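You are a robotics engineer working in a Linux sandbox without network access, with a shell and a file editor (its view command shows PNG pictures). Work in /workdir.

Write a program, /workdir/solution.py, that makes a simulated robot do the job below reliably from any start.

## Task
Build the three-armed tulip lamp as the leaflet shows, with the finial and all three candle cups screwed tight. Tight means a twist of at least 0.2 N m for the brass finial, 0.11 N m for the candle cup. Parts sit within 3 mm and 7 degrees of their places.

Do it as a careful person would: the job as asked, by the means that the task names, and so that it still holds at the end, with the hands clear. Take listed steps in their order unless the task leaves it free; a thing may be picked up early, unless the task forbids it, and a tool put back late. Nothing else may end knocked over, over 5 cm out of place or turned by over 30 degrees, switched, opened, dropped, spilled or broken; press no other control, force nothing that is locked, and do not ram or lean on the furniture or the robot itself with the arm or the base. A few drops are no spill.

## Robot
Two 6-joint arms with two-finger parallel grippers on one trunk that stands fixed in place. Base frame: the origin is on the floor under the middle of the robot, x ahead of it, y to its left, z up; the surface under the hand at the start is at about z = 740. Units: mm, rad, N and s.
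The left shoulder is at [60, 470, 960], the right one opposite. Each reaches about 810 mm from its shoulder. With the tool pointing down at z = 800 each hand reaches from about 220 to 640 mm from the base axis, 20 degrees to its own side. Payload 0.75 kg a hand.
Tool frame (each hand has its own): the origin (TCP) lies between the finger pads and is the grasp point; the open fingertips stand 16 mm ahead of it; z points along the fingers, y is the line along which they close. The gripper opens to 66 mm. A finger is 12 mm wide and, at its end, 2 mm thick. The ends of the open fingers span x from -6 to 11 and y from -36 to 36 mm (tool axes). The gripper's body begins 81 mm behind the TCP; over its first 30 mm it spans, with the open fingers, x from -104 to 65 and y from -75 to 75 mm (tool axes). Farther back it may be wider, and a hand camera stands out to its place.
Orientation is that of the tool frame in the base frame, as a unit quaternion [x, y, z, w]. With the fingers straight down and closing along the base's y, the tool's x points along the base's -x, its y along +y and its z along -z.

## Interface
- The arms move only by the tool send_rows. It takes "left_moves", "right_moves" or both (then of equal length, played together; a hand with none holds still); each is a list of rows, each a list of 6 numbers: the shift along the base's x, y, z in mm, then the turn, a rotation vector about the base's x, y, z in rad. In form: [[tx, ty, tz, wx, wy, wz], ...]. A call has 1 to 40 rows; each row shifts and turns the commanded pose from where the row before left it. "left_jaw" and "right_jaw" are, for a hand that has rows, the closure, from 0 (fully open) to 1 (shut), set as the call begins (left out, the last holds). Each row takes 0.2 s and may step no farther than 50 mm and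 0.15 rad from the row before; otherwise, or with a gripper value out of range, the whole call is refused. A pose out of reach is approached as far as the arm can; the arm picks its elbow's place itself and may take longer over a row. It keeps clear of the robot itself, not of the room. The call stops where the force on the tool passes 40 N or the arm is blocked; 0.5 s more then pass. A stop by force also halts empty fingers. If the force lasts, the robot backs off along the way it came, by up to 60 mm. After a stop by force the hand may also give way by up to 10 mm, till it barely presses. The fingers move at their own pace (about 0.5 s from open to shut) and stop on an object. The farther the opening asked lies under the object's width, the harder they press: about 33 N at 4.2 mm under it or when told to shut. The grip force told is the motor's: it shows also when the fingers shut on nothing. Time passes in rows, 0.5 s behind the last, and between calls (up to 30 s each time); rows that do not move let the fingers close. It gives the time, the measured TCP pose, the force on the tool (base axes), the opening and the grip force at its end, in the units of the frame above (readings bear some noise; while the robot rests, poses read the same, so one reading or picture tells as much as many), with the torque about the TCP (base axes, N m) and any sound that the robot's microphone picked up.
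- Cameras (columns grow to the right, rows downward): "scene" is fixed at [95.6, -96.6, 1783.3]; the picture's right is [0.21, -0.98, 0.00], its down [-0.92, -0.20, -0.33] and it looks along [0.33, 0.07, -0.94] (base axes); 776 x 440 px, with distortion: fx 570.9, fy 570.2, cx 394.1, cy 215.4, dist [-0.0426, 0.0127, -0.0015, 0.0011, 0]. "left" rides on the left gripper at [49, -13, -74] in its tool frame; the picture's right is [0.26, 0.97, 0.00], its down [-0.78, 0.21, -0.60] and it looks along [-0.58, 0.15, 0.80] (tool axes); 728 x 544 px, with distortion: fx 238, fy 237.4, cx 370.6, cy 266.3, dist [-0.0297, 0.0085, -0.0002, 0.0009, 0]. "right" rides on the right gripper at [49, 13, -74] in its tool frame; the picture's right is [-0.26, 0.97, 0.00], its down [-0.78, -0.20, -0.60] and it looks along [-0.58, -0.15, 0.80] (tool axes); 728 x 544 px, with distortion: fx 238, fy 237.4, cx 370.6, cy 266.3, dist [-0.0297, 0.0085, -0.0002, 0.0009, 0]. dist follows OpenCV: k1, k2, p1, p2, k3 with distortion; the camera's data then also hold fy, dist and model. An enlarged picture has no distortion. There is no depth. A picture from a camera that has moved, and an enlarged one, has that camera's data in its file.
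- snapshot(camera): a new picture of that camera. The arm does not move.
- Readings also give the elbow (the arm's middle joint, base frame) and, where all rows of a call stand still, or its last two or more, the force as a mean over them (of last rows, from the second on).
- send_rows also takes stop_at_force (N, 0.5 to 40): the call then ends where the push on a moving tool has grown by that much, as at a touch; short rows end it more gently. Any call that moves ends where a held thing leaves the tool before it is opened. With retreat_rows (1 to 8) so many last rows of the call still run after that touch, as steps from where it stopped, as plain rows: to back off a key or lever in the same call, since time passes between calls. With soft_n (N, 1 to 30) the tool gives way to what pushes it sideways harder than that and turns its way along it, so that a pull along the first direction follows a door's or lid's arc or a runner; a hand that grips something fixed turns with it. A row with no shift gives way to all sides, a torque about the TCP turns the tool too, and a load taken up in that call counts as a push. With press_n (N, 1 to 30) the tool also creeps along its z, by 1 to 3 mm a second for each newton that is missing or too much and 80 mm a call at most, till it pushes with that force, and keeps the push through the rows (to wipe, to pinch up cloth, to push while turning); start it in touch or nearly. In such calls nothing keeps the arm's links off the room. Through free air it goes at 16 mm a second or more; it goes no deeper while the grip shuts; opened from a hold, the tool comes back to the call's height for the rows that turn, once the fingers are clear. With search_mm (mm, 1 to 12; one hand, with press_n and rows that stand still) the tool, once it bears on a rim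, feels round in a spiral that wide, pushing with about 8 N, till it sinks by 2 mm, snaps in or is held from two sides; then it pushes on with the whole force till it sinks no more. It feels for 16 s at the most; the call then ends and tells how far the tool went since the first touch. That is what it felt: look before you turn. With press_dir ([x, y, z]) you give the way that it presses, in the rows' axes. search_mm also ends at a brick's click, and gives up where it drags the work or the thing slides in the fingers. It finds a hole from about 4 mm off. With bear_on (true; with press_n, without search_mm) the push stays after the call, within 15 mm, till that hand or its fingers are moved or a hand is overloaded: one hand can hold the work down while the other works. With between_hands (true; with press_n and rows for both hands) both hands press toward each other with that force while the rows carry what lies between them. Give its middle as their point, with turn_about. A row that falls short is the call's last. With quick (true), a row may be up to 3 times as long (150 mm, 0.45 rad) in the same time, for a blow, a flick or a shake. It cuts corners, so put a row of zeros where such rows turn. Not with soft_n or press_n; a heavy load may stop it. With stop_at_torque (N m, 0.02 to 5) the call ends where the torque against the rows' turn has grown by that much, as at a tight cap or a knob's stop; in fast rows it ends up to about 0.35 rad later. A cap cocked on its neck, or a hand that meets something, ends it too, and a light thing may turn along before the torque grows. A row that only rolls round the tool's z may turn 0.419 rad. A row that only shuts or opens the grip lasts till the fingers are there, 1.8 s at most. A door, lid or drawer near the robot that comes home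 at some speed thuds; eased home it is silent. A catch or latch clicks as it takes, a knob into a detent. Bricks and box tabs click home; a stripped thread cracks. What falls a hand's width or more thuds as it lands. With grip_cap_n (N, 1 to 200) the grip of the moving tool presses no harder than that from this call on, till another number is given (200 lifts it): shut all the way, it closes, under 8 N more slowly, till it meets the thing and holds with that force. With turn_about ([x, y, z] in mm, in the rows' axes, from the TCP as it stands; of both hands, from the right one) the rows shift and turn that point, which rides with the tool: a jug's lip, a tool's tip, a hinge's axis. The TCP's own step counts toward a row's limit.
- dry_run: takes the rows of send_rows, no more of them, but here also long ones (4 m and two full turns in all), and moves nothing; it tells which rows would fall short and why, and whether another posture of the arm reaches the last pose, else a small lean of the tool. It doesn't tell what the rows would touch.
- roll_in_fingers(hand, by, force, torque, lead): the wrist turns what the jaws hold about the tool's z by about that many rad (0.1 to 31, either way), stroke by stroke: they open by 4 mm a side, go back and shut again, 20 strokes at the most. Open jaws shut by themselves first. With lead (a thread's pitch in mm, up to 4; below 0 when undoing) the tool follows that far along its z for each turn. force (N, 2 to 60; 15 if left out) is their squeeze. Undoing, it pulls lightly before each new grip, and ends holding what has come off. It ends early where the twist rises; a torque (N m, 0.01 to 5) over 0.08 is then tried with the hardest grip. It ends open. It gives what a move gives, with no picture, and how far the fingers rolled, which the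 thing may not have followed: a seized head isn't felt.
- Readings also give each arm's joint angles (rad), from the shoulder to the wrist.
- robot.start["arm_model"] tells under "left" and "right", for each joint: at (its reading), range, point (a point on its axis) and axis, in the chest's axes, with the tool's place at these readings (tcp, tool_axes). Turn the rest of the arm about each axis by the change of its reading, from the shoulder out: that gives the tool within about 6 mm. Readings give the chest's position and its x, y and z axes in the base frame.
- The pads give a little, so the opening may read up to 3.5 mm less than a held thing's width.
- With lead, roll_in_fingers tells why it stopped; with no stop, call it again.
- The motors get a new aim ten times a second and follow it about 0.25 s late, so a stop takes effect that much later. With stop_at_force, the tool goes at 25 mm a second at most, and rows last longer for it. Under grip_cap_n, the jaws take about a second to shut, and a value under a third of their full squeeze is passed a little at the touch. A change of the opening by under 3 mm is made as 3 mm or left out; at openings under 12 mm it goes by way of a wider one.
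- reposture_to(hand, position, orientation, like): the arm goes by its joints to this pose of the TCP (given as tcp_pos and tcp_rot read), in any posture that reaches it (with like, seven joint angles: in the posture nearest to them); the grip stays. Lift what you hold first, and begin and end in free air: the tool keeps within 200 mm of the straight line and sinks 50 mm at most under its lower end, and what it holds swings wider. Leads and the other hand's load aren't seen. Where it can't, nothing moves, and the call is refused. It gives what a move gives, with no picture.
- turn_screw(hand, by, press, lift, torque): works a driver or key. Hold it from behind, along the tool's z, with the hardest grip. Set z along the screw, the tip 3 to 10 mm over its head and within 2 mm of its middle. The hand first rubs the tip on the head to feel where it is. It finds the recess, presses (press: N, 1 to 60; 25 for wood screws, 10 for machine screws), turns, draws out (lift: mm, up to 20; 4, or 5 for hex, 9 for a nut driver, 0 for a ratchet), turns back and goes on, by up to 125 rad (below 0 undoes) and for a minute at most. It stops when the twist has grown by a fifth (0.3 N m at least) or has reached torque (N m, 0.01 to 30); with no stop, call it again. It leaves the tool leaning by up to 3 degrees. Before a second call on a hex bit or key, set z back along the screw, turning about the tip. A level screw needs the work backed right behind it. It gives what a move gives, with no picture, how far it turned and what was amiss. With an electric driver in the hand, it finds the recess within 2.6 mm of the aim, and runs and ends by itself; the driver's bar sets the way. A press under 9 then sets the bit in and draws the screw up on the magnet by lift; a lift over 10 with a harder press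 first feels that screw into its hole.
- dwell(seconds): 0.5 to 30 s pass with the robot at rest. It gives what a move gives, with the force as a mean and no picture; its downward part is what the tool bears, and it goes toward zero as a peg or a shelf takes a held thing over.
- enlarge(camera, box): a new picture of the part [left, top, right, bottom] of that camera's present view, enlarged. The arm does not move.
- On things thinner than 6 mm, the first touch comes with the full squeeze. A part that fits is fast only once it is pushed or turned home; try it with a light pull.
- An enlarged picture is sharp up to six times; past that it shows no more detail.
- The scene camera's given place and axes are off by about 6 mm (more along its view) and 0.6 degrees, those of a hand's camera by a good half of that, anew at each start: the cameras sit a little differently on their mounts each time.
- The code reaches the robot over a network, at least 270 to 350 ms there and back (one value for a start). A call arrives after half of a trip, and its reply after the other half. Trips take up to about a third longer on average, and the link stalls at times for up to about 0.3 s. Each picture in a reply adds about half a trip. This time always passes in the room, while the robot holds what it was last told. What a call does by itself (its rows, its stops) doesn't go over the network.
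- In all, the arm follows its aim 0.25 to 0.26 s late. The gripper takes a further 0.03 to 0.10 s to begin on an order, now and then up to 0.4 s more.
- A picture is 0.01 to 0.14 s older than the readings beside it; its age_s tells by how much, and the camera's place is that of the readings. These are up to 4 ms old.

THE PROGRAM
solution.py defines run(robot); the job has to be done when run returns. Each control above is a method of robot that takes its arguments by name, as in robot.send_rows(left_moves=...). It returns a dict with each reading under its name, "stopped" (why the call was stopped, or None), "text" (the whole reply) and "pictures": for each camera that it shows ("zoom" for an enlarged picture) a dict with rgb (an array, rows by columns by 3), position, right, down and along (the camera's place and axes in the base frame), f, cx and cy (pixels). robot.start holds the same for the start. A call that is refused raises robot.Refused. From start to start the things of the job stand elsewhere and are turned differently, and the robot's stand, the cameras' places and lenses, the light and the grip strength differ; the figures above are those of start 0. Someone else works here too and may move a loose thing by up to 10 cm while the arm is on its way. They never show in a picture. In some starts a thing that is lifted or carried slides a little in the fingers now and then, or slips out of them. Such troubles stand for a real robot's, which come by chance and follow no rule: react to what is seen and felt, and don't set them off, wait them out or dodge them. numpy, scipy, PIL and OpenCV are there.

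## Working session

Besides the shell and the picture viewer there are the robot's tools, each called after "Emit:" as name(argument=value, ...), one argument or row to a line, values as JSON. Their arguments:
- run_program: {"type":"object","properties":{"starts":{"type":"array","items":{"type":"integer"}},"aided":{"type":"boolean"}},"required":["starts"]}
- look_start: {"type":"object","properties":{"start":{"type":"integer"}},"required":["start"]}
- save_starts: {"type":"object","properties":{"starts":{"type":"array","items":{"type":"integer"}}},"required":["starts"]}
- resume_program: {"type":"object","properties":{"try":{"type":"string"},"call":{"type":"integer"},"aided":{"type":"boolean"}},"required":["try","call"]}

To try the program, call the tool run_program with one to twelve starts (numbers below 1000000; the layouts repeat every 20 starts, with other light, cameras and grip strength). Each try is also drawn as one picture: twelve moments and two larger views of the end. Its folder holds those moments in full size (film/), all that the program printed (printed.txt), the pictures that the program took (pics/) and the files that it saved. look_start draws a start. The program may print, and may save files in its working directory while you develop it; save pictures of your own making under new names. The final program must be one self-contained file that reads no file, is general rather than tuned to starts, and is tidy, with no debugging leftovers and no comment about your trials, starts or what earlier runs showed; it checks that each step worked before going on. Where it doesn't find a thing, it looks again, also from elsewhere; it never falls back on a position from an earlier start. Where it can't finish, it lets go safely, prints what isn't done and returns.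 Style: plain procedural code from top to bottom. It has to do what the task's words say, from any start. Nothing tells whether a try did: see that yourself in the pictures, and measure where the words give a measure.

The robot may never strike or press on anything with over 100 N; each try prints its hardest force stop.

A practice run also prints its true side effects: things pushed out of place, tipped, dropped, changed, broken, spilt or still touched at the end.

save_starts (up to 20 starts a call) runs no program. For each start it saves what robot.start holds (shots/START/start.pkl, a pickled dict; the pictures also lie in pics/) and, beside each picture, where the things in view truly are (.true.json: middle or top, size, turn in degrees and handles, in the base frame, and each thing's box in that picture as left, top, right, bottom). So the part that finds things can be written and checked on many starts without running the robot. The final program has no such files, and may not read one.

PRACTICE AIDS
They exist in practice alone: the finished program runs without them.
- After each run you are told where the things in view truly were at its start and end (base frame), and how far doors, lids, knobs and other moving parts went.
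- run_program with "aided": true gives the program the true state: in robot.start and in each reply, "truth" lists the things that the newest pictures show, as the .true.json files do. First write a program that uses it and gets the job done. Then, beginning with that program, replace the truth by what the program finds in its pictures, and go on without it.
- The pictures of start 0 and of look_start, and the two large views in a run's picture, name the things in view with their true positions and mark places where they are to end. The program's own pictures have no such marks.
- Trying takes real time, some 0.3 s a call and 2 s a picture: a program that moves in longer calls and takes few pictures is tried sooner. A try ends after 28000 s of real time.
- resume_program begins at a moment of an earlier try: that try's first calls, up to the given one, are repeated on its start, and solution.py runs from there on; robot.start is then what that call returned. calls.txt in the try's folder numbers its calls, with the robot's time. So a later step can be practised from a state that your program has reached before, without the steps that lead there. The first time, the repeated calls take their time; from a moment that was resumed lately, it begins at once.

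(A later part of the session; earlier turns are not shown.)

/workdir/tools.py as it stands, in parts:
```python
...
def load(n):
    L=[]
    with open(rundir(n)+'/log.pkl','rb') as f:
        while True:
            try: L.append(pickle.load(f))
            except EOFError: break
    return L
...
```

```bash
cd /workdir && sed -n 1,140p src/z_dev.py | cut -c1-200; grep -n "" runs/039_start43/dev.txt | tail -30 | cut -c1-260
```

```text
# ================================================================ development only
import pickle as _pk, time as _tm, os as _os, traceback as _tb
_D = dict(n=0, t=0.0, shots=0, log=None, sheet=[])
def _p(*a):
    if _D['log'] is None: _D['log'] = open('dev.txt', 'w')
    print('[%d %.0fs]' % (_D['n'], _D['t']), *a, file=_D['log'], flush=True)
def _f(v, n=1): return '(' + ' '.join('%.*f' % (n, x) for x in np.ravel(v)) + ')'
def _s(v): return _f(v[:3], 2) + _f(np.array(v[3:]) * 1000, 0)
def _truth(truth):
    known = _D.setdefault('truth', [])
    for t in truth:
        same = [k for k in known if k['name'] == t['name'] and not k.get('used')]
        k = min(same, key=lambda k: np.linalg.norm(np.subtract(k['centre'], t['centre'])), default=None)
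        if k is None or np.linalg.norm(np.subtract(k['centre'], t['centre'])) > 2.5 or abs(k['tilt'] - t['tilt']) > 2 or ('foot' in t['name'] and abs(k['yaw'] - t['yaw']) > 1.5):
            if k is not None or _D['n'] > 60: _p('      TRUTH', t['name'], _f(t['centre'], 0), 'yaw', t['yaw'], 'tilt', t['tilt'])
            if k is not None and ('foot' in t['name'] or np.linalg.norm(np.subtract(k['centre'], t['centre'])) < 40): known.remove(k)
            known.append(dict(t))
class _Log:
    def __init__(s, robot):
        s._r = robot; s.start = robot.start; s.Refused = robot.Refused; s.f = open('log.pkl', 'wb')
    def __getattr__(s, name):
        fn = getattr(s._r, name)
        def call(**kw):
            _D['n'] += 1
            r = fn(**kw); _D['t'] = r.get('t', _D['t'])
            if name in ('snapshot', 'enlarge'): _D['pics'] = _D.get('pics', 0) + 1
            _pk.dump((_D['n'], name, kw, {k: v for k, v in r.items() if k != 'pictures'}), s.f); s.f.flush()
            if r.get('truth'): _truth(r['truth'])
            odd = [k for k in r if ' ' in k and 'allow a turn' not in k and 'joint' not in k and 'chest' not in k and 'mean force' not in k and 'stops so far' not in k]
            if name == 'dry_run': _p('   dry', r['text'][:10], r['text'][25:100])
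            elif r.get('stopped') and 'torque grew' not in r['stopped']: _p('REPLY', r['stopped'][:75])
            elif odd and name != 'enlarge' and not r.get('stopped'): _p('REPLY', str({k[:20]: r[k] for k in odd})[:130])
            return r
        return call
def _overlay(view, items, T, others, label):
    im = np.clip(view['image'][..., ::-1], 0, 255).astype(np.uint8)
    d = drawn(view, items, T, others)
    _D['shots'] += 1
    if not d: return
    uv = np.vstack([project(view, carry(T, X)) for _, X, _, _ in d])
    lo = np.maximum(uv.min(0) - 20, 0).astype(int); hi = np.minimum(uv.max(0) + 20, view['size']).astype(int)
    k = 400 / (hi - lo).max(); im = cv2.resize(im[lo[1]:hi[1], lo[0]:hi[0]], None, fx=k, fy=k, interpolation=cv2.INTER_CUBIC)
    for m, X, N, outer in d:
        uv = project(view, carry(T, X)); o, s = edges_across(view, m, uv, unit((N @ T[:3, :3].T)[:, :2]), outer, 3)
        for p, g in zip(uv, (s * np.exp(-0.5 * (o / 1.2) ** 2)).max(1)):
            cv2.circle(im, tuple(int(x) for x in np.rint(((p - lo + 0.5) * k - 0.5) * 16)), 15, (255, 0, 0) if g > 0.2 else (0, 0, 255), -1, cv2.LINE_AA, 4)
    out = np.zeros((400, 400, 3), np.uint8); im = im[::-1, ::-1][:400, :400]; out[:im.shape[0], :im.shape[1]] = im
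    cv2.putText(out, label, (2, 13), 0, 0.45, (0, 255, 255), 1)
    _os.makedirs('fits', exist_ok=True)
    cv2.imwrite('fits/%04d_%s.jpg' % (_D['shots'], '_'.join(label.split()[:2])), out)
_view_of = view_of
def view_of(picture, gains):
    return dict(_view_of(picture, gains), index=_D.get('pics', 0), gains=gains)
_scenery = scenery
def scenery(world, hand, tool=None, without=None):
    _D['scene'] = (dict(things=[t if t is not without else dict(t, state='rack') for t in world['things'] if t is not without or t['state'] == 'loose' and in_rack(t)]),
                   dict(hand, robot=None, held=None if hand['held'] is without else hand['held']))
    return _scenery(world, hand, tool, without)
_best_fit = best_fit
def best_fit(view, items, middle, expected, doubt, others):
    r = _best_fit(view, items, middle, expected, doubt, others)
    kind = next((k for k in PARTS if PARTS[k]['items'] is items), '?')
    import sys
    who = sys._getframe(1).f_code.co_name
    if who == 'match': who = sys._getframe(2).f_code.co_name
    if who.startswith('observe'): who = sys._getframe(3).f_code.co_name
    label = '%d %s %s z%.1f sh%.2f n%d su%.1f' % (_D['n'], kind, who, view['f'] / 238, r['share'], r['count'], r['surprise'])
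    _p('   fit#%d' % (_D['shots'] + 1), label, _s(r['step']))
    _overlay(view, items, r['pose'], others, label)
    if 'ff' not in _D: _D['ff'] = open('fits.pkl', 'wb')
    _pk.dump(dict(no=_D['shots'], label=label, kind=kind, who=who, index=view['index'], gains=view['gains'], expected=expected, doubt=doubt, scene=_D['scene'], result=r), _D['ff']); _D['ff'].flush()
    return r
_follow = follow
def follow(hand, path, free=True, rest=1):
    _follow(hand, path, free, rest)
    T = tool_pose(hand, path[-1])
    _p('  move', hand['side'][0], len(path), 'free' if free else 'touch', _f(T[:3, 3]), 'miss', _s(step_between(tool_pose(hand), T)), 'F', _f(hand.get('force', [0]), 0))
_take_reading = take_reading
def take_reading(hand, reply):
    _take_reading(hand, reply); hand['force'] = reply[hand['side'] + '_ft_force']
def report(world):
    for hand in world['hands'].values():
        _p(hand['side'], 'error', _f(hand['error'][:6] * 1000, 0), _f(hand['error'][6:9]), _s(hand['error'][9:]), 'friction', _f(hand['friction'], 2), 'mount', _s(difference(hand['told_mount'], hand['
    for t in world['things']:
        _p(t['kind'], t['state'], _f(middle_of(t)), 'z %.1f yaw %.0f lean %.1f' % (t['pose'][2, 3], np.degrees(yaw_of(t['pose'])), np.degrees(lean_of(t['pose']))))
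    print('missing', {k: missing(world, k) for k in PARTS if missing(world, k)}, 't', _D['t'], 'calls', _D['n'], 'cpu', round(_tm.process_time()))
def _save(world, tag):
    w = dict(world, hands={s: dict(h, robot=None) for s, h in world['hands'].items()})
    _pk.dump(w, open('state_%04d_%s.pkl' % (_D['n'], tag), 'wb'))
def _wrap(name, after=None, before=None):
    fn = globals()[name]
    def w(*a, **k):
        b = before(*a, **k) if before else None
        r = fn(*a, **k)
        if after: after(r, b, *a, **k)
        return r
    globals()[name] = w
class Trouble(Exception):
    def __init__(s, text): super().__init__(text); _p('TROUBLE', text)
_wrap('lower', lambda r, b, *a: _D.update(reached=r))
_wrap('press_in', lambda r, b, world, hand, branch, T: _p('REACHED', hand['held']['kind'], branch, '%.1f' % _D['reached'], r, _s(difference(seat_of(world, hand['held']['kind'], branch), tool_pose(hand
_wrap('roll', lambda r, b, hand, *a, **k: _D.setdefault('felt', []).append(hand['twist'] - 0.035) or _D.update(rolled=hand['q'][5] - b), lambda hand, *a, **k: hand['q'][5])
_wrap('tighten', lambda r, b, hand, *a: _p('TIGHTEN', r, _f(_D['felt'][:-1], 2), 'turned %.3f w %.1f' % (hand['q'][5] - b, hand['width'])), lambda hand, *a: _D.update(felt=[]) or hand['q'][5])
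_wrap('stroke', lambda r, b, world, hand, thing, slowly: _p('STROKE', thing['kind'], r, '%.2f' % _D['rolled'], 'twist %.2f' % hand['twist'], _f(off_seat(world, thing['kind'], thing['branch'], thing['p
_wrap('inspect', lambda r, b, world, hand, thing, *a: _p('BUILT', thing['kind'], thing['branch'], r, thing.get('sound'), _s(difference(seat_of(world, thing['kind'], thing['branch']), thing['pose']))))
_wrap('leave_on_lamp', lambda r, b, world, hand, branch: _save(world, 'in_%s%d' % (r['kind'], branch)))
_wrap('mount', lambda r, b, world, kind, branch: _save(world, 'done_%s%d' % (kind, branch)))
_wrap('lift', lambda r, b, world, hand: _save(world, 'lifted_%s' % hand['held']['kind']))
_wrap('place_foot', lambda r, b, world: _save(world, 'done_foot'))
_wrap('take_stock', lambda r, b, world: (_save(world, 'survey'), report(world), _p('SITE', _f(world['site'], 2), 'leaflet', [_f(P[P[:, 2] < 741][[0, -1], :2], 0) for P in world['leaflet']])))
_wrap('recover', None, lambda world, n: _save(world, 'recover%d' % n))
_wrap('withdraw', lambda r, b, world: report(world))
_wrap('choose_grip', lambda r, b, world, hand, thing, *a: _p('GRIP', hand['side'], thing['kind'], _f(middle_of(thing), 0), 'lean %.0f' % np.degrees(lean_of(thing['pose'])), r and ('cost %.1f tool lean
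_wrap('way_out', lambda r, b, hand, thing, grip, *a: _p('SHIFT drag', hand['side'], grip['width'], _f((thing['pose'] @ grip['pose'])[:3, 2:].T), r))
_wrap('shift_lamp', None, lambda world: _p('SHIFT', _f(astray(world))))
_wrap('align_hub', lambda r, b, world, *a: abs(b - yaw_of(built(world, 'hub')['pose'])) > 0.01 and _p('SHIFT hub', '%.0f %.0f' % (np.degrees(b), np.degrees(yaw_of(built(world, 'hub')['pose'])))), lamb
_wrap('put_down', lambda r, b, *a: _p('PUT', r['kind'], _f(middle_of(r), 0), 'lean %.0f' % np.degrees(lean_of(r['pose']))))
_wrap('confirm', lambda t, b, world, *a: t and world['site'] and _p('FOUND', t['kind'], _f(middle_of(t), 0), 'lean %.0f' % np.degrees(lean_of(t['pose'])), 'axis', _f(t['pose'][:3, 2], 2)))
def _resumed(world):
    if 'recover' in _TAG:
        try: recover(world, int(_TAG[-1]))
        except Trouble: pass
    build(world); withdraw(world)
_run = run
def run(robot):
    try:
        if robot.start['t'] > 1:
            import base64
            _D['n'], world = _pk.loads(base64.b64decode(_RESUME)); r = _Log(robot)
            for h in world['hands'].values(): h['robot'] = r
            world.setdefault('leaflet', [])
            for h in world['hands'].values():
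                if h['grip']: h['grip'].setdefault('least', 0.94 * h['grip']['width'] - 3.5)
            _resumed(world)
        else:
            _run(_Log(robot))
    except (Exception, SystemExit):
        _p(_tb.format_exc()); print(_tb.format_exc()[-700:])
126:[421 822s]    fit#54 421 arm review z1.0 sh0.60 n271 su1.4 (-9.73 3.58 -9.64)(2 3 1)
127:[421 822s]    fit#55 421 pan review z1.0 sh0.63 n425 su1.5 (3.95 3.93 -7.64)(-0 -6 -1)
128:[422 822s]    dry every row  
129:[423 830s]   move r 16 free (266.8 -32.7 904.7) miss (0.06 -1.13 3.00)(-2 -6 4) F (-3 -5 1)
130:[424 830s]    fit#56 424 foot find_lamp z1.0 sh0.60 n231 su0.8 (0.39 0.42 0.57)(2 -2 0)
131:[424 830s]    fit#57 424 foot find_lamp z1.0 sh0.60 n230 su0.5 (0.46 0.18 0.83)(-1 1 -0)
132:[424 830s]    fit#58 424 hub find_lamp z1.0 sh0.71 n452 su1.9 (-0.25 -0.31 -1.04)(2 1 -5)
133:[424 830s]    fit#59 424 hub find_lamp z1.0 sh0.71 n450 su1.8 (-0.25 -0.31 -1.05)(2 1 -5)
134:[427 840s]   move r 30 free (310.0 -410.0 1000.0) miss (0.83 0.86 -2.63)(3 -5 -1) F (-8 -1 -5)
135:[427 840s] left error (5 3 -3 22 -4 -10) (3.1 3.6 0.9) (-0.13 0.08 -0.07)(-0 -1 0) friction (0.97 1.06 1.42 0.98 1.31 0.69) mount (0.44 5.57 9.52)(-5 1 -3)
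136:[427 840s] right error (-2 4 -10 -29 12 -38) (-6.9 4.9 -0.5) (-0.31 -0.03 -0.41)(-1 2 -1) friction (0.66 0.99 1.02 1.10 0.76 1.11) mount (-0.40 0.38 -4.78)(4 -1 -6)
137:[427 840s] arm loose (265.1 164.6 781.3) z 775.9 yaw -91 lean 0.8
138:[427 840s] arm loose (320.0 163.6 781.5) z 776.0 yaw -91 lean 0.7
139:[427 840s] pan loose (357.5 309.6 746.0) z 740.0 yaw -0 lean 0.0
140:[427 840s] pan loose (414.3 193.8 746.0) z 740.0 yaw -0 lean 0.0
141:[427 840s] pan loose (411.9 108.5 746.0) z 740.0 yaw -0 lean 0.0
142:[427 840s] candle loose (478.4 117.2 782.4) z 745.3 yaw 0 lean 0.3
143:[427 840s] candle loose (479.9 177.1 782.1) z 744.9 yaw 0 lean 0.2
144:[427 840s] candle loose (481.0 236.9 782.2) z 745.0 yaw -0 lean 0.0
145:[427 840s] arm loose (210.2 164.4 781.8) z 776.1 yaw -91 lean 0.4
146:[427 840s] cup loose (338.3 -335.3 759.0) z 740.0 yaw -5 lean 0.0
147:[427 840s] shade loose (551.4 -367.7 789.6) z 740.0 yaw 0 lean 0.0
148:[427 840s] shade loose (519.6 -258.7 789.6) z 740.0 yaw 0 lean 0.0
149:[427 840s] cup loose (269.0 -294.3 759.0) z 740.0 yaw 0 lean 0.0
150:[427 840s] cup loose (332.5 -514.0 759.0) z 740.0 yaw -0 lean 0.0
151:[427 840s] shade loose (434.4 -461.4 789.6) z 740.0 yaw 0 lean 0.0
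152:[427 840s] foot built (266.9 -33.1 806.0) z 740.0 yaw 10 lean 0.1
153:[427 840s] bead built (266.9 -32.6 814.1) z 800.1 yaw -80 lean 0.0
154:[427 840s] hub built (266.8 -32.7 843.6) z 827.6 yaw 11 lean 0.2
155:[427 840s] finial built (266.6 -33.0 883.9) z 860.2 yaw -155 lean 0.1
```

```bash
cd /workdir && cat src/d_parts.py; cat tools.py | head -60; ls -t *.py | head -10
```

```text
# ---------------------------------------------------------------- the lamp's parts and the gripper

def corners(lo, hi):
    return np.array([(x, y, z) for x in (lo[0], hi[0]) for y in (lo[1], hi[1]) for z in (lo[2], hi[2])], float)


def foot_shape():
    body = lathe([(0, 0), (68, 0), (68, 4), (66, 7), (48, 12.6), (15, 25.5), (9.2, 36), (15, 45.5), (9, 53.7), (14, 58.5),
                  (14, 60), (4, 60), (4, 119), (3.88, 119.5), (3.88, 130), (3.05, 130.5), (3.05, 132), (0, 132)],
                 rings=(1, 10, 16), gap=1.5)
    return joined((body, pose()), (shape([ring(65, 7.2, 2), ring(66.3, 7.2, 2)]), pose()))


def bead_shape():
    half = [(4.5, 1.5), (6, 0), (12, 0), (14.5, 3), (17, 6), (18.4, 9), (18.95, 12)]
    return lathe(half + [(19, 14)] + [(r, 28 - z) for r, z in half[::-1]] + half[:1], rings=(0, 1, 2, 12, 13, 14))


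def hub_shape():
    lo, hi = (13.7, -6.75, 0), (34.4, 6.75, 20)
    socket = joined((block(lo, hi, 0.45), pose()), (hull(corners((9, -5, 0), (13.7, 5, 19.5))), pose()),
                    (shape(rectangle((16.7, -3.3), (31.4, 3.3), 20, 0.8) + rectangle(lo, hi, 19.7, 1.2)), pose()))
    body = lathe([(4.4, 0), (11, 0), (11, 32), (4.4, 32), (4.4, 0)], rings=(1, 2, 3))
    return joined((body, pose()), *[(socket, upright(0, 0, 0, deg(a))) for a in (0, 120, 240)])


def arm_shape():
    """The origin lies where the tenon meets the head; x points to the stud."""
    knots = np.array([(0.1, 10.7), (1.8, 14), (6.5, 22.5), (13, 25.3), (24.8, 21.4), (30.2, 10), (33, -1), (38.4, -9.8),
                      (51, -13), (67.7, -9.7), (70.9, 1), (70.8, 13)])
    length = np.r_[0, np.cumsum(np.linalg.norm(np.diff(knots, axis=0), axis=1))]
    curve = tube(CubicSpline(length, knots)(np.arange(0, length[-1], 1.2)), 4.7)
    collar = lathe([(0, 14.2), (6, 14.2), (9, 17), (9, 21), (2.9, 21), (2.9, 31.8), (1.95, 33), (0, 33)], rings=(2, 3, 6))
    return joined((block((-6.2, -2, -19), (6.2, 2, 0), 1.2), pose()), (block((-9.8, -5.4, 0), (9.8, 5.4, 11.7), 2.6), pose()),
                  (curve, pose()), (collar, pose((71, 0, 0))))


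def shade_pieces():
    wall = [(0, 0), (17.5, 0), (17.5, 20), (19.8, 27), (24.3, 35), (27.4, 43), (27.5, 52), (25.8, 62), (24.8, 72), (25, 82), (26.6, 91)]
    glass = dict(lathe(wall, rings=(1,), gap=1.6), solids=lathe(wall + [(29.5, 99), (0, 99)])['solids'])
    return [(glass, 'glass'), (shape([ring(28.7, 99.2), ring(27.75, 49.6, 3), ring(27.35, 55.5, 3)]), 'gilt')]


def grips(point, pad, width, cost=0.0, per_tilt=5.0, facings=(0,), tilts=(0, 10, -10, 20, -20, 30, 40), cants=(0,)):
    """Ways to hold a part by a point, where it is that wide, with the point pad of the tool.
    Each gives the tool's pose in the part's frame and how unwelcome it is."""
    ways = []
    for facing, tilt, cant in product(deg(facings), deg(tilts), deg(cants)):
        R = pointing_down(facing, tilt) @ turn((cant, 0, 0))
        ways.append(dict(pose=pose(point - R @ pad, R), pad=np.array(pad, float), width=width, least=0.94 * width - 3.5,
                         cost=cost + per_tilt * abs(tilt) + 10 * abs(cant) + 0.5 * abs(facing)))
    return ways


def slanted(point, pad, width, facings=(0,), slope=0.0):
    """Grips from the side, for a part that has fallen over; slope is how far it leans about its y axis at that point."""
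    tilts = np.array([35, 40, 45, 50, 55, 60, 65, 75, 90, 105, 120, 125, 130, 135, 140, 145])
    return [dict(way, pose=pose(point, turn((0, deg(slope), 0))) @ way['pose'])
            for way in grips(np.zeros(3), pad, width, 25, 0, facings, np.r_[tilts, -tilts])]


def part(pieces, count, side, ways, squeeze, entry, falls=(), push=5.0, period=0.0, thread=0.0, tight=0.0):
    """entry is the height over its seat at which a part first meets the lamp, and thread that at which its thread
    catches. falls are the turns in degrees by which it may fall over, push is how far the soft arm may be led past it
    to press it in, period the angle after which it looks the same (0 if it is round), and tight the twist it needs."""
    cloud = np.vstack([np.vstack([s['pairs'][:, :3], s['edges'][:, :3]]) for s, _ in pieces])
    cloud = cloud[np.isfinite(cloud).all(1)]
    cloud = cloud[np.unique(np.rint(cloud / 4), axis=0, return_index=True)[1]]
    middle = (cloud.min(0) + cloud.max(0)) / 2 * ((1, 0, 1) if period > np.pi else (0, 0, 1))
    return dict(items=[(s, material, pose()) for s, material in pieces], material=pieces[0][1], cloud=cloud, middle=middle,
                radius=np.linalg.norm((cloud - middle)[:, :2], axis=1).max(), count=count, side=side,
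                grips=sorted(ways, key=lambda way: way['cost']), squeeze=squeeze, entry=entry,
                falls=[turn(deg(fall)) for fall in falls], push=push, period=period, thread=thread, tight=tight)


def leans(*angles):
    return [(0, -angle, 0) for angle in angles]


FINIAL = dict(lathe([(0, 0), (9, 0), (9, 13), (6, 17), (11.9, 22.3), (11.9, 33.5), (2.05, 48), (0, 48)], rings=(1, 2, 6)), rough=0.4)
PAN = lathe([(3.4, 0), (16, 0), (27, 4), (27, 12), (24, 12), (24, 5.6), (13, 3), (3.4, 3), (3.4, 0)], rings=(1, 2, 3, 4, 5, 7))
CUP = lathe([(0, 0), (11, 0), (8.5, 9), (19, 13), (19, 16), (14, 16), (14, 36), (13, 38), (11.9, 38), (10.7, 37), (10.7, 16), (0, 16)],
            rings=(1, 3, 4, 5, 7, 8))
CANDLE = lathe([(0, 0), (8.5, 0), (10, 2), (10, 67.8), (8, 70), (0.7, 70), (0.7, 77.5), (0, 77.5)], rings=(3, 4))
GRIPS = {
    'foot': grips((0, 0, 74), (3, 0, 8), 8),
    'bead': grips((0, 0, 14), (3, 0, 8), 38) + slanted((0, 0, 14), (3.5, 0, 10), 38),
    'hub': grips((26, 0, 12), (3.5, 0, 7), 13.5, facings=(0, 180)) + slanted((27, 0, 12), (3.5, 0, 9), 13.5, (0, 180)),
    'finial': grips((0, 0, 28), (0, 0, 7), 24, per_tilt=15) + slanted((0, 0, 28), (3.5, 0, 10), 24),
    'arm': grips((3, 0, 7), (3.5, 0, 11.5), 10.5, facings=(0, 180))
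    + grips((8, 0, 21), (3.5, 0, 11), 9.4, 14, facings=(0, 180), cants=(0, 10, -10, 20, -20))
    + slanted((31.5, 0, 4), (3.5, 0, 12.5), 9.4, (90, -90), -15),
    'pan': grips((0, 0, 8.5), (3.5, 0, 11), 54) + slanted((0, 0, 6), (3.5, 0, 13), 54),
    'cup': grips((0, 0, 30), (0, 0, 7), 28, per_tilt=15) + slanted((0, 0, 30), (3.5, 0, 10), 28) + slanted((0, 0, 14.5), (3.5, 0, 9), 38),
    'candle': grips((0, 0, 50), (3, 0, 5), 20) + slanted((0, 0, 42), (3.5, 0, 11), 20),
    'shade': grips((0, 0, 99), (3, 0, 0), 57) + slanted((0, 0, 47), (3, 0, 6), 55),
}
# Seated this much deeper, just behind the pads, the finial's knob takes twice the twist before it slips.
FINIAL_DEPTH = 8.5
PARTS = {
    'foot': part([(foot_shape(), 'brass')], 1, 'right', GRIPS['foot'], 200, 0),
    'bead': part([(bead_shape(), 'turquoise')], 1, 'right', GRIPS['bead'], 25, 72, leans(90)),
    'hub': part([(hub_shape(), 'brass')], 1, 'right', GRIPS['hub'], 200, 44, leans(90, 135, 180), push=10, period=deg(120)),
    'finial': part([(FINIAL, 'brass')], 1, 'right', GRIPS['finial'], 25, 12, leans(86), thread=7, tight=0.2),
    'arm': part([(arm_shape(), 'brass')], 3, 'left', GRIPS['arm'], 200, 19, [(83, 0, 0), (-83, 0, 0)], push=18, period=deg(360)),
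    'pan': part([(PAN, 'copper')], 3, 'left', GRIPS['pan'], 20, 12, leans(80, 180)),
    'cup': part([(CUP, 'brass')], 3, 'right', GRIPS['cup'], 25, 9, leans(58, 104, 180), thread=3, tight=0.11),
    'candle': part([(CANDLE, 'wax')], 3, 'left', GRIPS['candle'], 15, 22, leans(90), push=8),
    'shade': part(shade_pieces(), 3, 'right', GRIPS['shade'], 15, 77, leans(89, 180)),
}
# The wooden racks, in the frame of a part that stands in them, and that frame's height.
RACKS = {'arm': (776.0, [corners((-11, -8, -26), (11, 8, -0.5)), corners((-15, -28, -36), (15, 28, -26))]),
         'candle': (745.0, [corners((-17, -17, -5), (17, 17, 17))])}
GRIPPER_BODY = [corners((-35, -75, -130), (35, 75, -81)), corners((-104, -32, -140), (65, 32, -81)),
                corners((35, -28, -95), (66, 28, -66)), corners((-40, -40, -230), (40, 40, -130))]


def finger_corners(width):
    """For each finger the corners of its tip, its waist and its root."""
    tip = [(-1.4, -0.1, 16), (8.85, -0.1, 16), (8.85, 0.8, 16), (-1.4, 0.8, 16)]
    waist = [(-15.5, 3.67, -25), (17, 3.67, -25), (17, 18.5, -25), (-15.5, 18.5, -25)]
    root = [(x, y, z) for x, z in ((-23, -52), (26, -52), (-16, -72), (20, -72)) for y in (6, 28)]
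    return [[(np.array(P) + (0, width / 2, 0)) * (1, side, 1) for P in (tip, waist, root)] for side in (1, -1)]


def finger_items(width, T=np.eye(4)):
    items = []
    for tip, waist, root in finger_corners(width):
        edges = [line(tip[0], waist[0]), line(tip[2], waist[2]), line(tip[0], tip[1], 0.5)]
        items.append((shape(edges, solids=hull(np.r_[tip, waist])['solids'] + hull(np.r_[waist, root])['solids']), 'black', T))
    return items


@lru_cache
def gripper_hulls(*widths):
    """The convex pieces of the gripper, as it opens from one width to the other: corners and face planes."""
    fingers = np.concatenate([[np.r_[tip, waist] for tip, waist, _ in finger_corners(width)] for width in widths], 1)
    roots = np.concatenate([[np.r_[waist, root] for _, waist, root in finger_corners(width)] for width in widths], 1)
    return [(P, np.unique(ConvexHull(P).equations.round(4), axis=0)) for P in (*GRIPPER_BODY, *fingers, *roots)]
import pickle,glob,numpy as np,cv2,json,os
from scipy.spatial.transform import Rotation as Rot
np.set_printoptions(suppress=True,linewidth=220,precision=3)
def rundir(n):
    return glob.glob('/workdir/runs/%03d_*'%n)[0]
def load(n):
    L=[]
    with open(rundir(n)+'/log.pkl','rb') as f:
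        while True:
            try: L.append(pickle.load(f))
            except EOFError: break
    return L
def fk(m,q):
    R=np.eye(3);p=np.zeros(3)
    for i in range(7):
        a=np.array(m['axis'][i]);
        if not a.any(): continue
        a=a/np.linalg.norm(a)
        Ri=Rot.from_rotvec(a*(q[i]-m['at'][i])).as_matrix(); c=np.array(m['point'][i])
        p=p+R@(c-Ri@c); R=R@Ri
    return R@np.array(m['tcp'])+p+[0,0,960], R@np.array(m['tool_axes']).T
J6=[0,1,3,4,5,6]
class Kin:
    def __init__(s,m):
        s.at=np.array(m['at'])[J6]; s.pt=np.array(m['point'])[J6]+[0,0,960]; a=np.array(m['axis'])[J6]; s.ax=a/np.linalg.norm(a,axis=1)[:,None]
        s.tcp=np.array(m['tcp'])+[0,0,960]; s.R0=Rot.from_matrix(np.array(m['tool_axes']).T).as_matrix()
    def fk(s,q):
        R=np.eye(3);p=np.zeros(3);A=[];C=[]
        for i in range(6):
            A.append(R@s.ax[i]);C.append(R@s.pt[i]+p)
            Ri=cv2.Rodrigues(s.ax[i]*(q[i]-s.at[i]))[0]
            p=p+R@(s.pt[i]-Ri@s.pt[i]);R=R@Ri
        P=R@s.tcp+p;A=np.array(A);C=np.array(C)
        return P,R@s.R0,np.vstack([np.cross(A,P-C).T,A.T])
    def ik(s,P,R,q):
        q=np.array(q,float)
        for it in range(30):
            p,r,J=s.fk(q)
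            e=np.r_[P-p,Rot.from_matrix(R@r.T).as_rotvec()]
            dq=np.linalg.solve(J,e); q+=dq*min(1,0.3/max(1e-9,abs(dq).max()))
            if abs(dq).max()<1e-7: break
        return q
def plot(series,fn,w=1300,h=150):
    """series: list of panels; each panel a list of (x,y) or y arrays"""
    cols=[(200,0,0),(0,0,220),(0,150,0),(0,140,200),(160,0,160),(90,90,90)]
    out=[]
    for pn in series:
        im=np.full((h,w,3),255,np.uint8)
        pn=[(np.arange(len(s)),np.asarray(s,float)) if not isinstance(s,tuple) else (np.asarray(s[0],float),np.asarray(s[1],float)) for s in pn]
        xs=np.concatenate([s[0] for s in pn]);ys=np.concatenate([s[1] for s in pn])
        x0,x1,y0,y1=np.nanmin(xs),np.nanmax(xs),np.nanmin(ys),np.nanmax(ys)+1e-9
        X=lambda x:(60+(x-x0)/(x1-x0+1e-9)*(w-70)).astype(int);Y=lambda y:(h-12-(y-y0)/(y1-y0)*(h-24)).astype(int)
        for v in np.linspace(y0,y1,5):
            yy=int(Y(np.array(v)));cv2.line(im,(60,yy),(w,yy),(220,220,220));cv2.putText(im,'%.3g'%v,(0,yy+4),0,0.4,(0,0,0))
        for v in np.linspace(x0,x1,11):
            xx=int(X(np.array(v)));cv2.line(im,(xx,0),(xx,h),(220,220,220));cv2.putText(im,'%.4g'%v,(xx-10,h-1),0,0.35,(0,0,0))
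        for s,c in zip(pn,cols):
            ok=np.isfinite(s[1]);pts=np.c_[X(s[0][ok]),Y(s[1][ok])].astype(np.int32)
            cv2.polylines(im,[pts],False,c,1)
            for p in pts: cv2.circle(im,tuple(map(int,p)),1,c,-1)
solution.py
e_tmp.py
shadeview.py
endview.py
t_drag.py
t_w4.py
t_leaf4.py
t_c.py
t_w3.py
t_tq.py
```

```bash
cd /workdir && cat > tt.py <<'EOF'
import sys,pickle,numpy as np
def show(d,a,b):
    L=[]
    with open(d+'/log.pkl','rb') as f:
        while True:
            try: L.append(pickle.load(f))
            except EOFError: break
    for n,name,kw,r in L:
        if a<=n<=b:
            tr={t['name']:t for t in r.get('truth') or []}
            s=' '.join('%s %.0f z%.0f'%(k.split()[-1],t['yaw'],t['centre'][2]) for k,t in tr.items() if k.split()[-1] in('foot','hub','finial'))
            if 'right_tcp_pos' in r:
                print(n,name[:4],'z %.1f'%r['right_tcp_pos'][2],'q5 %.3f'%r['right_joint angles'][-1],'tz %.2f'%r['right_wrist_torque'][2],'F',r['right_ft_force'],'w',r['right_grip_width'],'g',r['right_grip_force'],r.get('sound') or '',s,(r.get('stopped') or '')[:20])
if __name__=='__main__': show(sys.argv[1],int(sys.argv[2]),int(sys.argv[3]))
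EOF
python3 tt.py runs/039_start43 366 424; grep -E "TRUTH" runs/039_start43/dev.txt | cut -c1-120 | tail; cat e_tmp.py | head -50; ls x*.py 2>/dev/null; cat src/x5.py | head -60
```

```text
366 send z 898.9 q5 -1.895 tz -0.02 F [1.4, 2.9, 4.9] w 36.0 g 0.1  foot -88 z806 hub -74 z844 finial 116 z884 
367 send z 895.0 q5 -1.895 tz -0.02 F [1.8, 3.1, 5.4] w 36.0 g 0.1  foot -88 z806 hub -74 z844 finial 116 z884 
368 send z 896.1 q5 -1.894 tz -0.02 F [-4.4, -10.3, -4.2] w 36.0 g 0.1  foot -88 z806 hub -74 z844 finial 116 z884 
369 send z 896.3 q5 -1.894 tz -0.03 F [-0.9, -2.7, -0.5] w 23.9 g 13.6  foot -88 z806 hub -74 z844 finial 116 z884 
370 send z 896.3 q5 -1.894 tz 0.04 F [-1.8, -3.6, -0.4] w 23.9 g 13.7  foot -88 z806 hub -74 z844 finial 116 z884 
371 send z 896.3 q5 -1.499 tz -0.13 F [1.4, 2.9, 1.5] w 24.2 g 13.5  foot -88 z806 hub -74 z844 finial 109 z884 stopped in row 6 (ri
372 send z 896.3 q5 -1.517 tz -0.01 F [1.7, 3.2, 1.5] w 36.0 g 0.0  foot -88 z806 hub -74 z844 finial 109 z884 
373 send z 914.3 q5 -1.529 tz -0.01 F [0.4, 2.0, -7.5] w 36.0 g 0.0  foot -88 z806 hub -74 z844 finial 109 z884 
374 send z 916.9 q5 -0.995 tz 0.01 F [-1.2, -2.7, -7.3] w 36.0 g 0.0  foot -88 z806 hub -74 z844 finial 109 z884 
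376 send z 911.7 q5 -1.007 tz 0.03 F [-0.8, 1.4, 4.7] w 36.0 g 0.1  foot -88 z806 hub -74 z844 finial 109 z884 
377 send z 896.9 q5 -0.991 tz 0.12 F [0.7, 3.2, 4.9] w 36.0 g 0.2  foot -88 z806 hub -74 z844 finial 109 z884 
378 send z 890.2 q5 -0.993 tz -0.02 F [-0.7, -2.9, 3.7] w 36.0 g 0.0  foot -88 z806 hub -74 z844 finial 109 z884 
379 send z 887.4 q5 -0.997 tz -0.07 F [4.8, 10.4, 1.5] w 36.0 g 0.0  foot -88 z806 hub -74 z844 finial 109 z884 
380 send z 887.4 q5 -0.997 tz -0.01 F [0.5, -1.5, -2.6] w 36.0 g 0.0  foot -88 z806 hub -74 z844 finial 109 z884 
381 send z 887.5 q5 -0.997 tz 0.02 F [0.5, 0.4, 0.1] w 22.6 g 20.0  foot -88 z806 hub -74 z844 finial 109 z884 
382 send z 887.1 q5 -0.997 tz 0.13 F [1.3, 1.9, 21.3] w 22.6 g 19.4  foot -88 z806 hub -74 z844 finial 109 z884 
383 send z 886.1 q5 -0.967 tz 0.07 F [1.2, 1.0, 21.1] w 22.3 g 19.9  foot -88 z806 hub -74 z844 finial 109 z884 
384 send z 886.1 q5 -0.949 tz 0.23 F [-2.3, -7.2, 16.8] w 22.3 g 19.7  foot -88 z806 hub -74 z844 finial 108 z884 
385 send z 886.1 q5 -0.922 tz 0.27 F [-2.5, -7.0, 15.9] w 22.3 g 20.3  foot -88 z806 hub -74 z844 finial 107 z884 
386 send z 885.6 q5 -0.888 tz 0.20 F [-2.2, -6.2, 17.4] w 22.0 g 19.8  foot -88 z806 hub -75 z844 finial 106 z884 
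387 send z 884.9 q5 -0.855 tz 0.19 F [-2.0, -6.4, 15.3] w 21.7 g 19.8  foot -88 z806 hub -75 z844 finial 106 z884 
388 send z 884.6 q5 -0.829 tz 0.29 F [0.6, 0.0, 16.9] w 21.7 g 20.3  foot -88 z806 hub -75 z844 finial 106 z884 
389 send z 884.4 q5 -0.801 tz 0.27 F [1.6, -0.7, 16.6] w 21.7 g 19.7  foot -88 z806 hub -75 z844 finial 105 z884 
390 send z 884.2 q5 -0.773 tz 0.32 F [-2.6, -8.5, 12.4] w 21.7 g 19.9  foot -88 z806 hub -75 z844 finial 104 z884 
391 send z 883.9 q5 -0.742 tz 0.33 F [-2.5, -7.9, 11.8] w 21.7 g 19.8  foot -88 z806 hub -76 z844 finial 104 z884 
392 send z 883.8 q5 -0.712 tz 0.33 F [-0.6, -2.4, 12.6] w 21.7 g 19.7  foot -88 z806 hub -76 z844 finial 103 z884 
393 send z 883.7 q5 -0.679 tz 0.36 F [-0.1, -2.1, 12.8] w 21.7 g 20.1  foot -88 z806 hub -76 z844 finial 103 z884 
394 send z 883.4 q5 -0.654 tz 0.31 F [-0.5, -1.3, 14.0] w 21.4 g 20.2  foot -88 z806 hub -77 z844 finial 102 z884 
395 send z 883.2 q5 -0.620 tz 0.31 F [0.9, -0.4, 14.0] w 21.4 g 20.4  foot -88 z806 hub -77 z844 finial 102 z884 
396 send z 883.1 q5 -0.592 tz 0.30 F [-0.3, -3.6, 11.6] w 21.4 g 20.0  foot -88 z806 hub -77 z844 finial 102 z884 
397 send z 882.9 q5 -0.552 tz 0.26 F [-0.1, -2.7, 14.2] w 21.4 g 20.0  foot -88 z806 hub -77 z844 finial 101 z884 
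398 send z 882.8 q5 -0.525 tz 0.25 F [-1.5, -5.3, 11.2] w 21.1 g 20.2  foot -88 z806 hub -77 z844 finial 101 z884 
399 send z 882.5 q5 -0.494 tz 0.19 F [0.5, -1.9, 12.5] w 21.1 g 20.2  foot -88 z806 hub -78 z844 finial 101 z884 
400 send z 882.1 q5 -0.457 tz 0.14 F [-0.2, -2.7, 11.6] w 20.8 g 20.0  foot -88 z806 hub -78 z844 finial 101 z884 
401 send z 881.8 q5 -0.433 tz 0.11 F [-5.5, -10.7, 8.9] w 20.8 g 20.3  foot -88 z806 hub -78 z844 finial 101 z884 
402 send z 881.4 q5 -0.400 tz 0.15 F [-4.4, -10.8, 8.4] w 20.8 g 20.1  foot -88 z806 hub -78 z844 finial 101 z884 
403 send z 881.1 q5 -0.367 tz 0.18 F [0.8, -2.9, 9.9] w 20.8 g 19.7  foot -88 z806 hub -78 z844 finial 101 z884 
404 send z 880.9 q5 -0.346 tz 0.19 F [-2.1, -7.9, 7.5] w 20.5 g 19.8  foot -88 z806 hub -78 z844 finial 101 z884 
405 send z 880.2 q5 -0.305 tz 0.18 F [2.7, 2.3, 10.7] w 20.5 g 20.0  foot -88 z806 hub -78 z844 finial 100 z884 
406 send z 880.1 q5 -0.283 tz 0.17 F [1.7, 1.4, 8.4] w 20.5 g 19.7  foot -88 z806 hub -78 z844 finial 100 z884 
407 send z 879.9 q5 -0.250 tz 0.20 F [1.1, 1.5, 9.6] w 20.5 g 20.2  foot -88 z806 hub -78 z844 finial 100 z884 
408 send z 879.7 q5 -0.220 tz 0.18 F [5.5, 7.1, 9.6] w 20.5 g 20.0  foot -88 z806 hub -78 z844 finial 100 z884 
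409 send z 879.5 q5 -0.197 tz 0.19 F [0.3, -0.8, 9.1] w 20.5 g 20.5  foot -88 z806 hub -78 z844 finial 100 z884 
410 send z 879.3 q5 -0.166 tz 0.20 F [0.5, 0.1, 7.3] w 20.5 g 20.4  foot -88 z806 hub -78 z844 finial 100 z884 
411 send z 879.0 q5 -0.129 tz 0.13 F [6.0, 10.4, 13.0] w 20.5 g 19.8  foot -88 z806 hub -78 z844 finial 100 z884 
412 send z 878.9 q5 -0.103 tz 0.23 F [0.5, -2.1, 5.4] w 20.5 g 19.8  foot -88 z806 hub -78 z844 finial 100 z884 
413 send z 878.8 q5 -0.101 tz -0.03 F [7.1, 11.3, 13.6] w 20.5 g 19.8  foot -88 z806 hub -78 z844 finial 100 z884 
414 send z 878.9 q5 -0.101 tz 0.05 F [0.4, -1.4, 0.7] w 20.5 g 19.7  foot -88 z806 hub -78 z844 finial 100 z884 
415 send z 877.9 q5 -0.098 tz 0.00 F [6.1, 10.4, 1.2] w 36.3 g 0.0  foot -88 z806 hub -78 z844 finial 100 z884 
416 send z 936.9 q5 -0.096 tz 0.04 F [0.6, -1.1, -8.6] w 36.3 g 0.0  foot -88 z806 hub -78 z844 finial 100 z884 
417 send z 938.0 q5 -0.096 tz -0.04 F [0.0, -0.2, -8.7] w 66.0 g 0.0  foot -88 z806 hub -78 z844 finial 100 z884 
419 send z 943.5 q5 -0.096 tz 0.02 F [0.5, 1.3, -7.8] w 66.0 g 0.2  foot -88 z806 hub -78 z844 finial 100 z884 
423 send z 902.1 q5 -0.630 tz -0.07 F [-3.0, -5.1, 1.4] w 66.0 g 0.1  foot -88 z806 hub -78 z844 finial 100 z884 
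[283 563s]       TRUTH short candle (480 180 780) yaw -90.0 tilt 0
[283 563s]       TRUTH tulip shade (557 -366 790) yaw -60.0 tilt 0
[283 563s]       TRUTH lamp arm (320 165 782) yaw -90.0 tilt 1
[283 563s]       TRUTH drip pan (356 311 746) yaw -97.0 tilt 0
[283 563s]       TRUTH short candle (480 120 780) yaw -90.0 tilt 0
[283 563s]       TRUTH tulip shade (441 -461 790) yaw -90.0 tilt 0
[283 563s]       TRUTH brass finial (268 -35 891) yaw 111.0 tilt 0
[316 635s]       TRUTH brass finial (268 -35 888) yaw -94.0 tilt 0
[349 705s]       TRUTH brass finial (268 -35 885) yaw 63.0 tilt 0
[421 822s]       TRUTH candle cup (274 -296 759) yaw -123.0 tilt 0
from ed import *
sub('h_job.py', '''def take_again(world, hand, thing, wrist, squeeze):
    """Opens the fingers, winds the wrist back to that angle and grips the screw anew."""''', '''def take_again(world, hand, thing, wrist, squeeze, deeper=0.0):
    """Opens the fingers, winds the wrist back to that angle and grips the screw anew, that much deeper than usual."""''')
sub('h_job.py', "    T = screw_grip(hand, thing, hand['q'][5])\n    close_in(hand, T, 1.8)", "    T = raised(screw_grip(hand, thing, hand['q'][5]), -deeper)\n    close_in(hand, T, 1.8)")
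sub('h_job.py', "T = take_again(world, hand, thing, -1.0, 200)", "T = take_again(world, hand, thing, -1.0, 200, FINIAL_DEPTH * (kind == 'finial'))")
sub('h_job.py', "[0.0, 0.0], needed + 0.085", "[0.0, 0.0], 1.5 * needed + 0.03")
sub('d_parts.py', "PARTS = {\n", "# Seated this much deeper, just behind the pads, the finial's knob takes twice the twist before it slips.\nFINIAL_DEPTH = 8.5\nPARTS = {\n")
sub('z_dev.py', "'turned %.3f' % (hand['q'][5] - b))", "'turned %.3f w %.1f' % (hand['q'][5] - b, hand['width']))")
# practice harness: let go of each kind of part in the air, then find and right it
_KINDS = ['cup', 'candle', 'pan', 'finial', 'hub', 'bead', 'arm', 'shade']
def _drop(world, hand, rng, tilt):
    T = raised(tool_pose(hand), rng.uniform(10, 80))
    if hand['held']['kind'] == 'shade': T = raised(tool_pose(hand), 5)
    T = pose(T[:3, 3] + (hand['held']['kind'] in RACKS) * np.array([0, 0, 30.]), turn(tilt * unit(rng.normal(size=3) * (1, 1, 0))) @ T[:3, :3])
    try: move(hand, within_reach(hand, T, hand['q'])[0], 12)
    except Trouble: pass
    kind = hand['held']['kind']
    _p('DROP', kind, _f((tool_pose(hand) @ hand['held']['pose'])[:3, 3], 0), 'tilt %.0f' % np.degrees(tilt))
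    forget(world, hand['held']); hand['held'] = None
    set_jaw(hand, 66); hand['robot'].dwell(seconds=3)
def _right(world, kind, old):
    for failures in range(1, 5):
        try:
            recover(world, failures)
            new = [t for t in things_of(world, 'loose', kind) if fallen(t['pose'])]
            if missing(world, kind): _p('RESULT', kind, 'not found'); print(kind, 'not found'); return
            if not new: _p('RESULT', kind, 'upright'); print(kind, 'upright', failures); return
            thing = look_closer(world, new[0]); lean = np.degrees(lean_of(thing['pose']))
            for _ in range(4):
                if not fallen(thing['pose']): _p('RESULT', kind, 'righted'); print(kind, 'righted from %.0f' % lean, failures); return
                thing = rearrange(world, thing)
        except (Trouble, hand_refused(world)) as t: print(' ', t)
    _p('RESULT', kind, 'failed'); print(kind, 'FAILED')
def hand_refused(world): return world['hands']['left']['robot'].Refused
def _harness(world, kinds, seed):
    rng = np.random.default_rng(seed)
    for kind in kinds:
        try:
            thing = min([t for t in things_of(world, 'loose', kind) if not fallen(t['pose'])], key=lambda t: rng.random())
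            hand = take_turn(world, PARTS[kind]['side']); grip = choose_grip(world, hand, thing)
            if not grip: print(kind, 'no grip'); continue
            pick_up(world, hand, thing, grip, None, 0); lift(world, hand)
            _drop(world, hand, rng, deg(rng.choice([20, 35, 50])))
        except Trouble as t: print(' ', t)
        except ValueError: continue
        _save(world, 'dropped_' + kind)
        _right(world, kind, None)
    withdraw(world)
def _run(robot):
    world = new_world(robot)
    for n in range(3):
        try:
            if n: recover(world, n)
            while not built(world, 'foot'): next_step(world)
            break
        except Trouble as t: print(t)
    _harness(world, _KINDS, int(abs(robot.start['left_tcp_pos'][0]) * 10))
```

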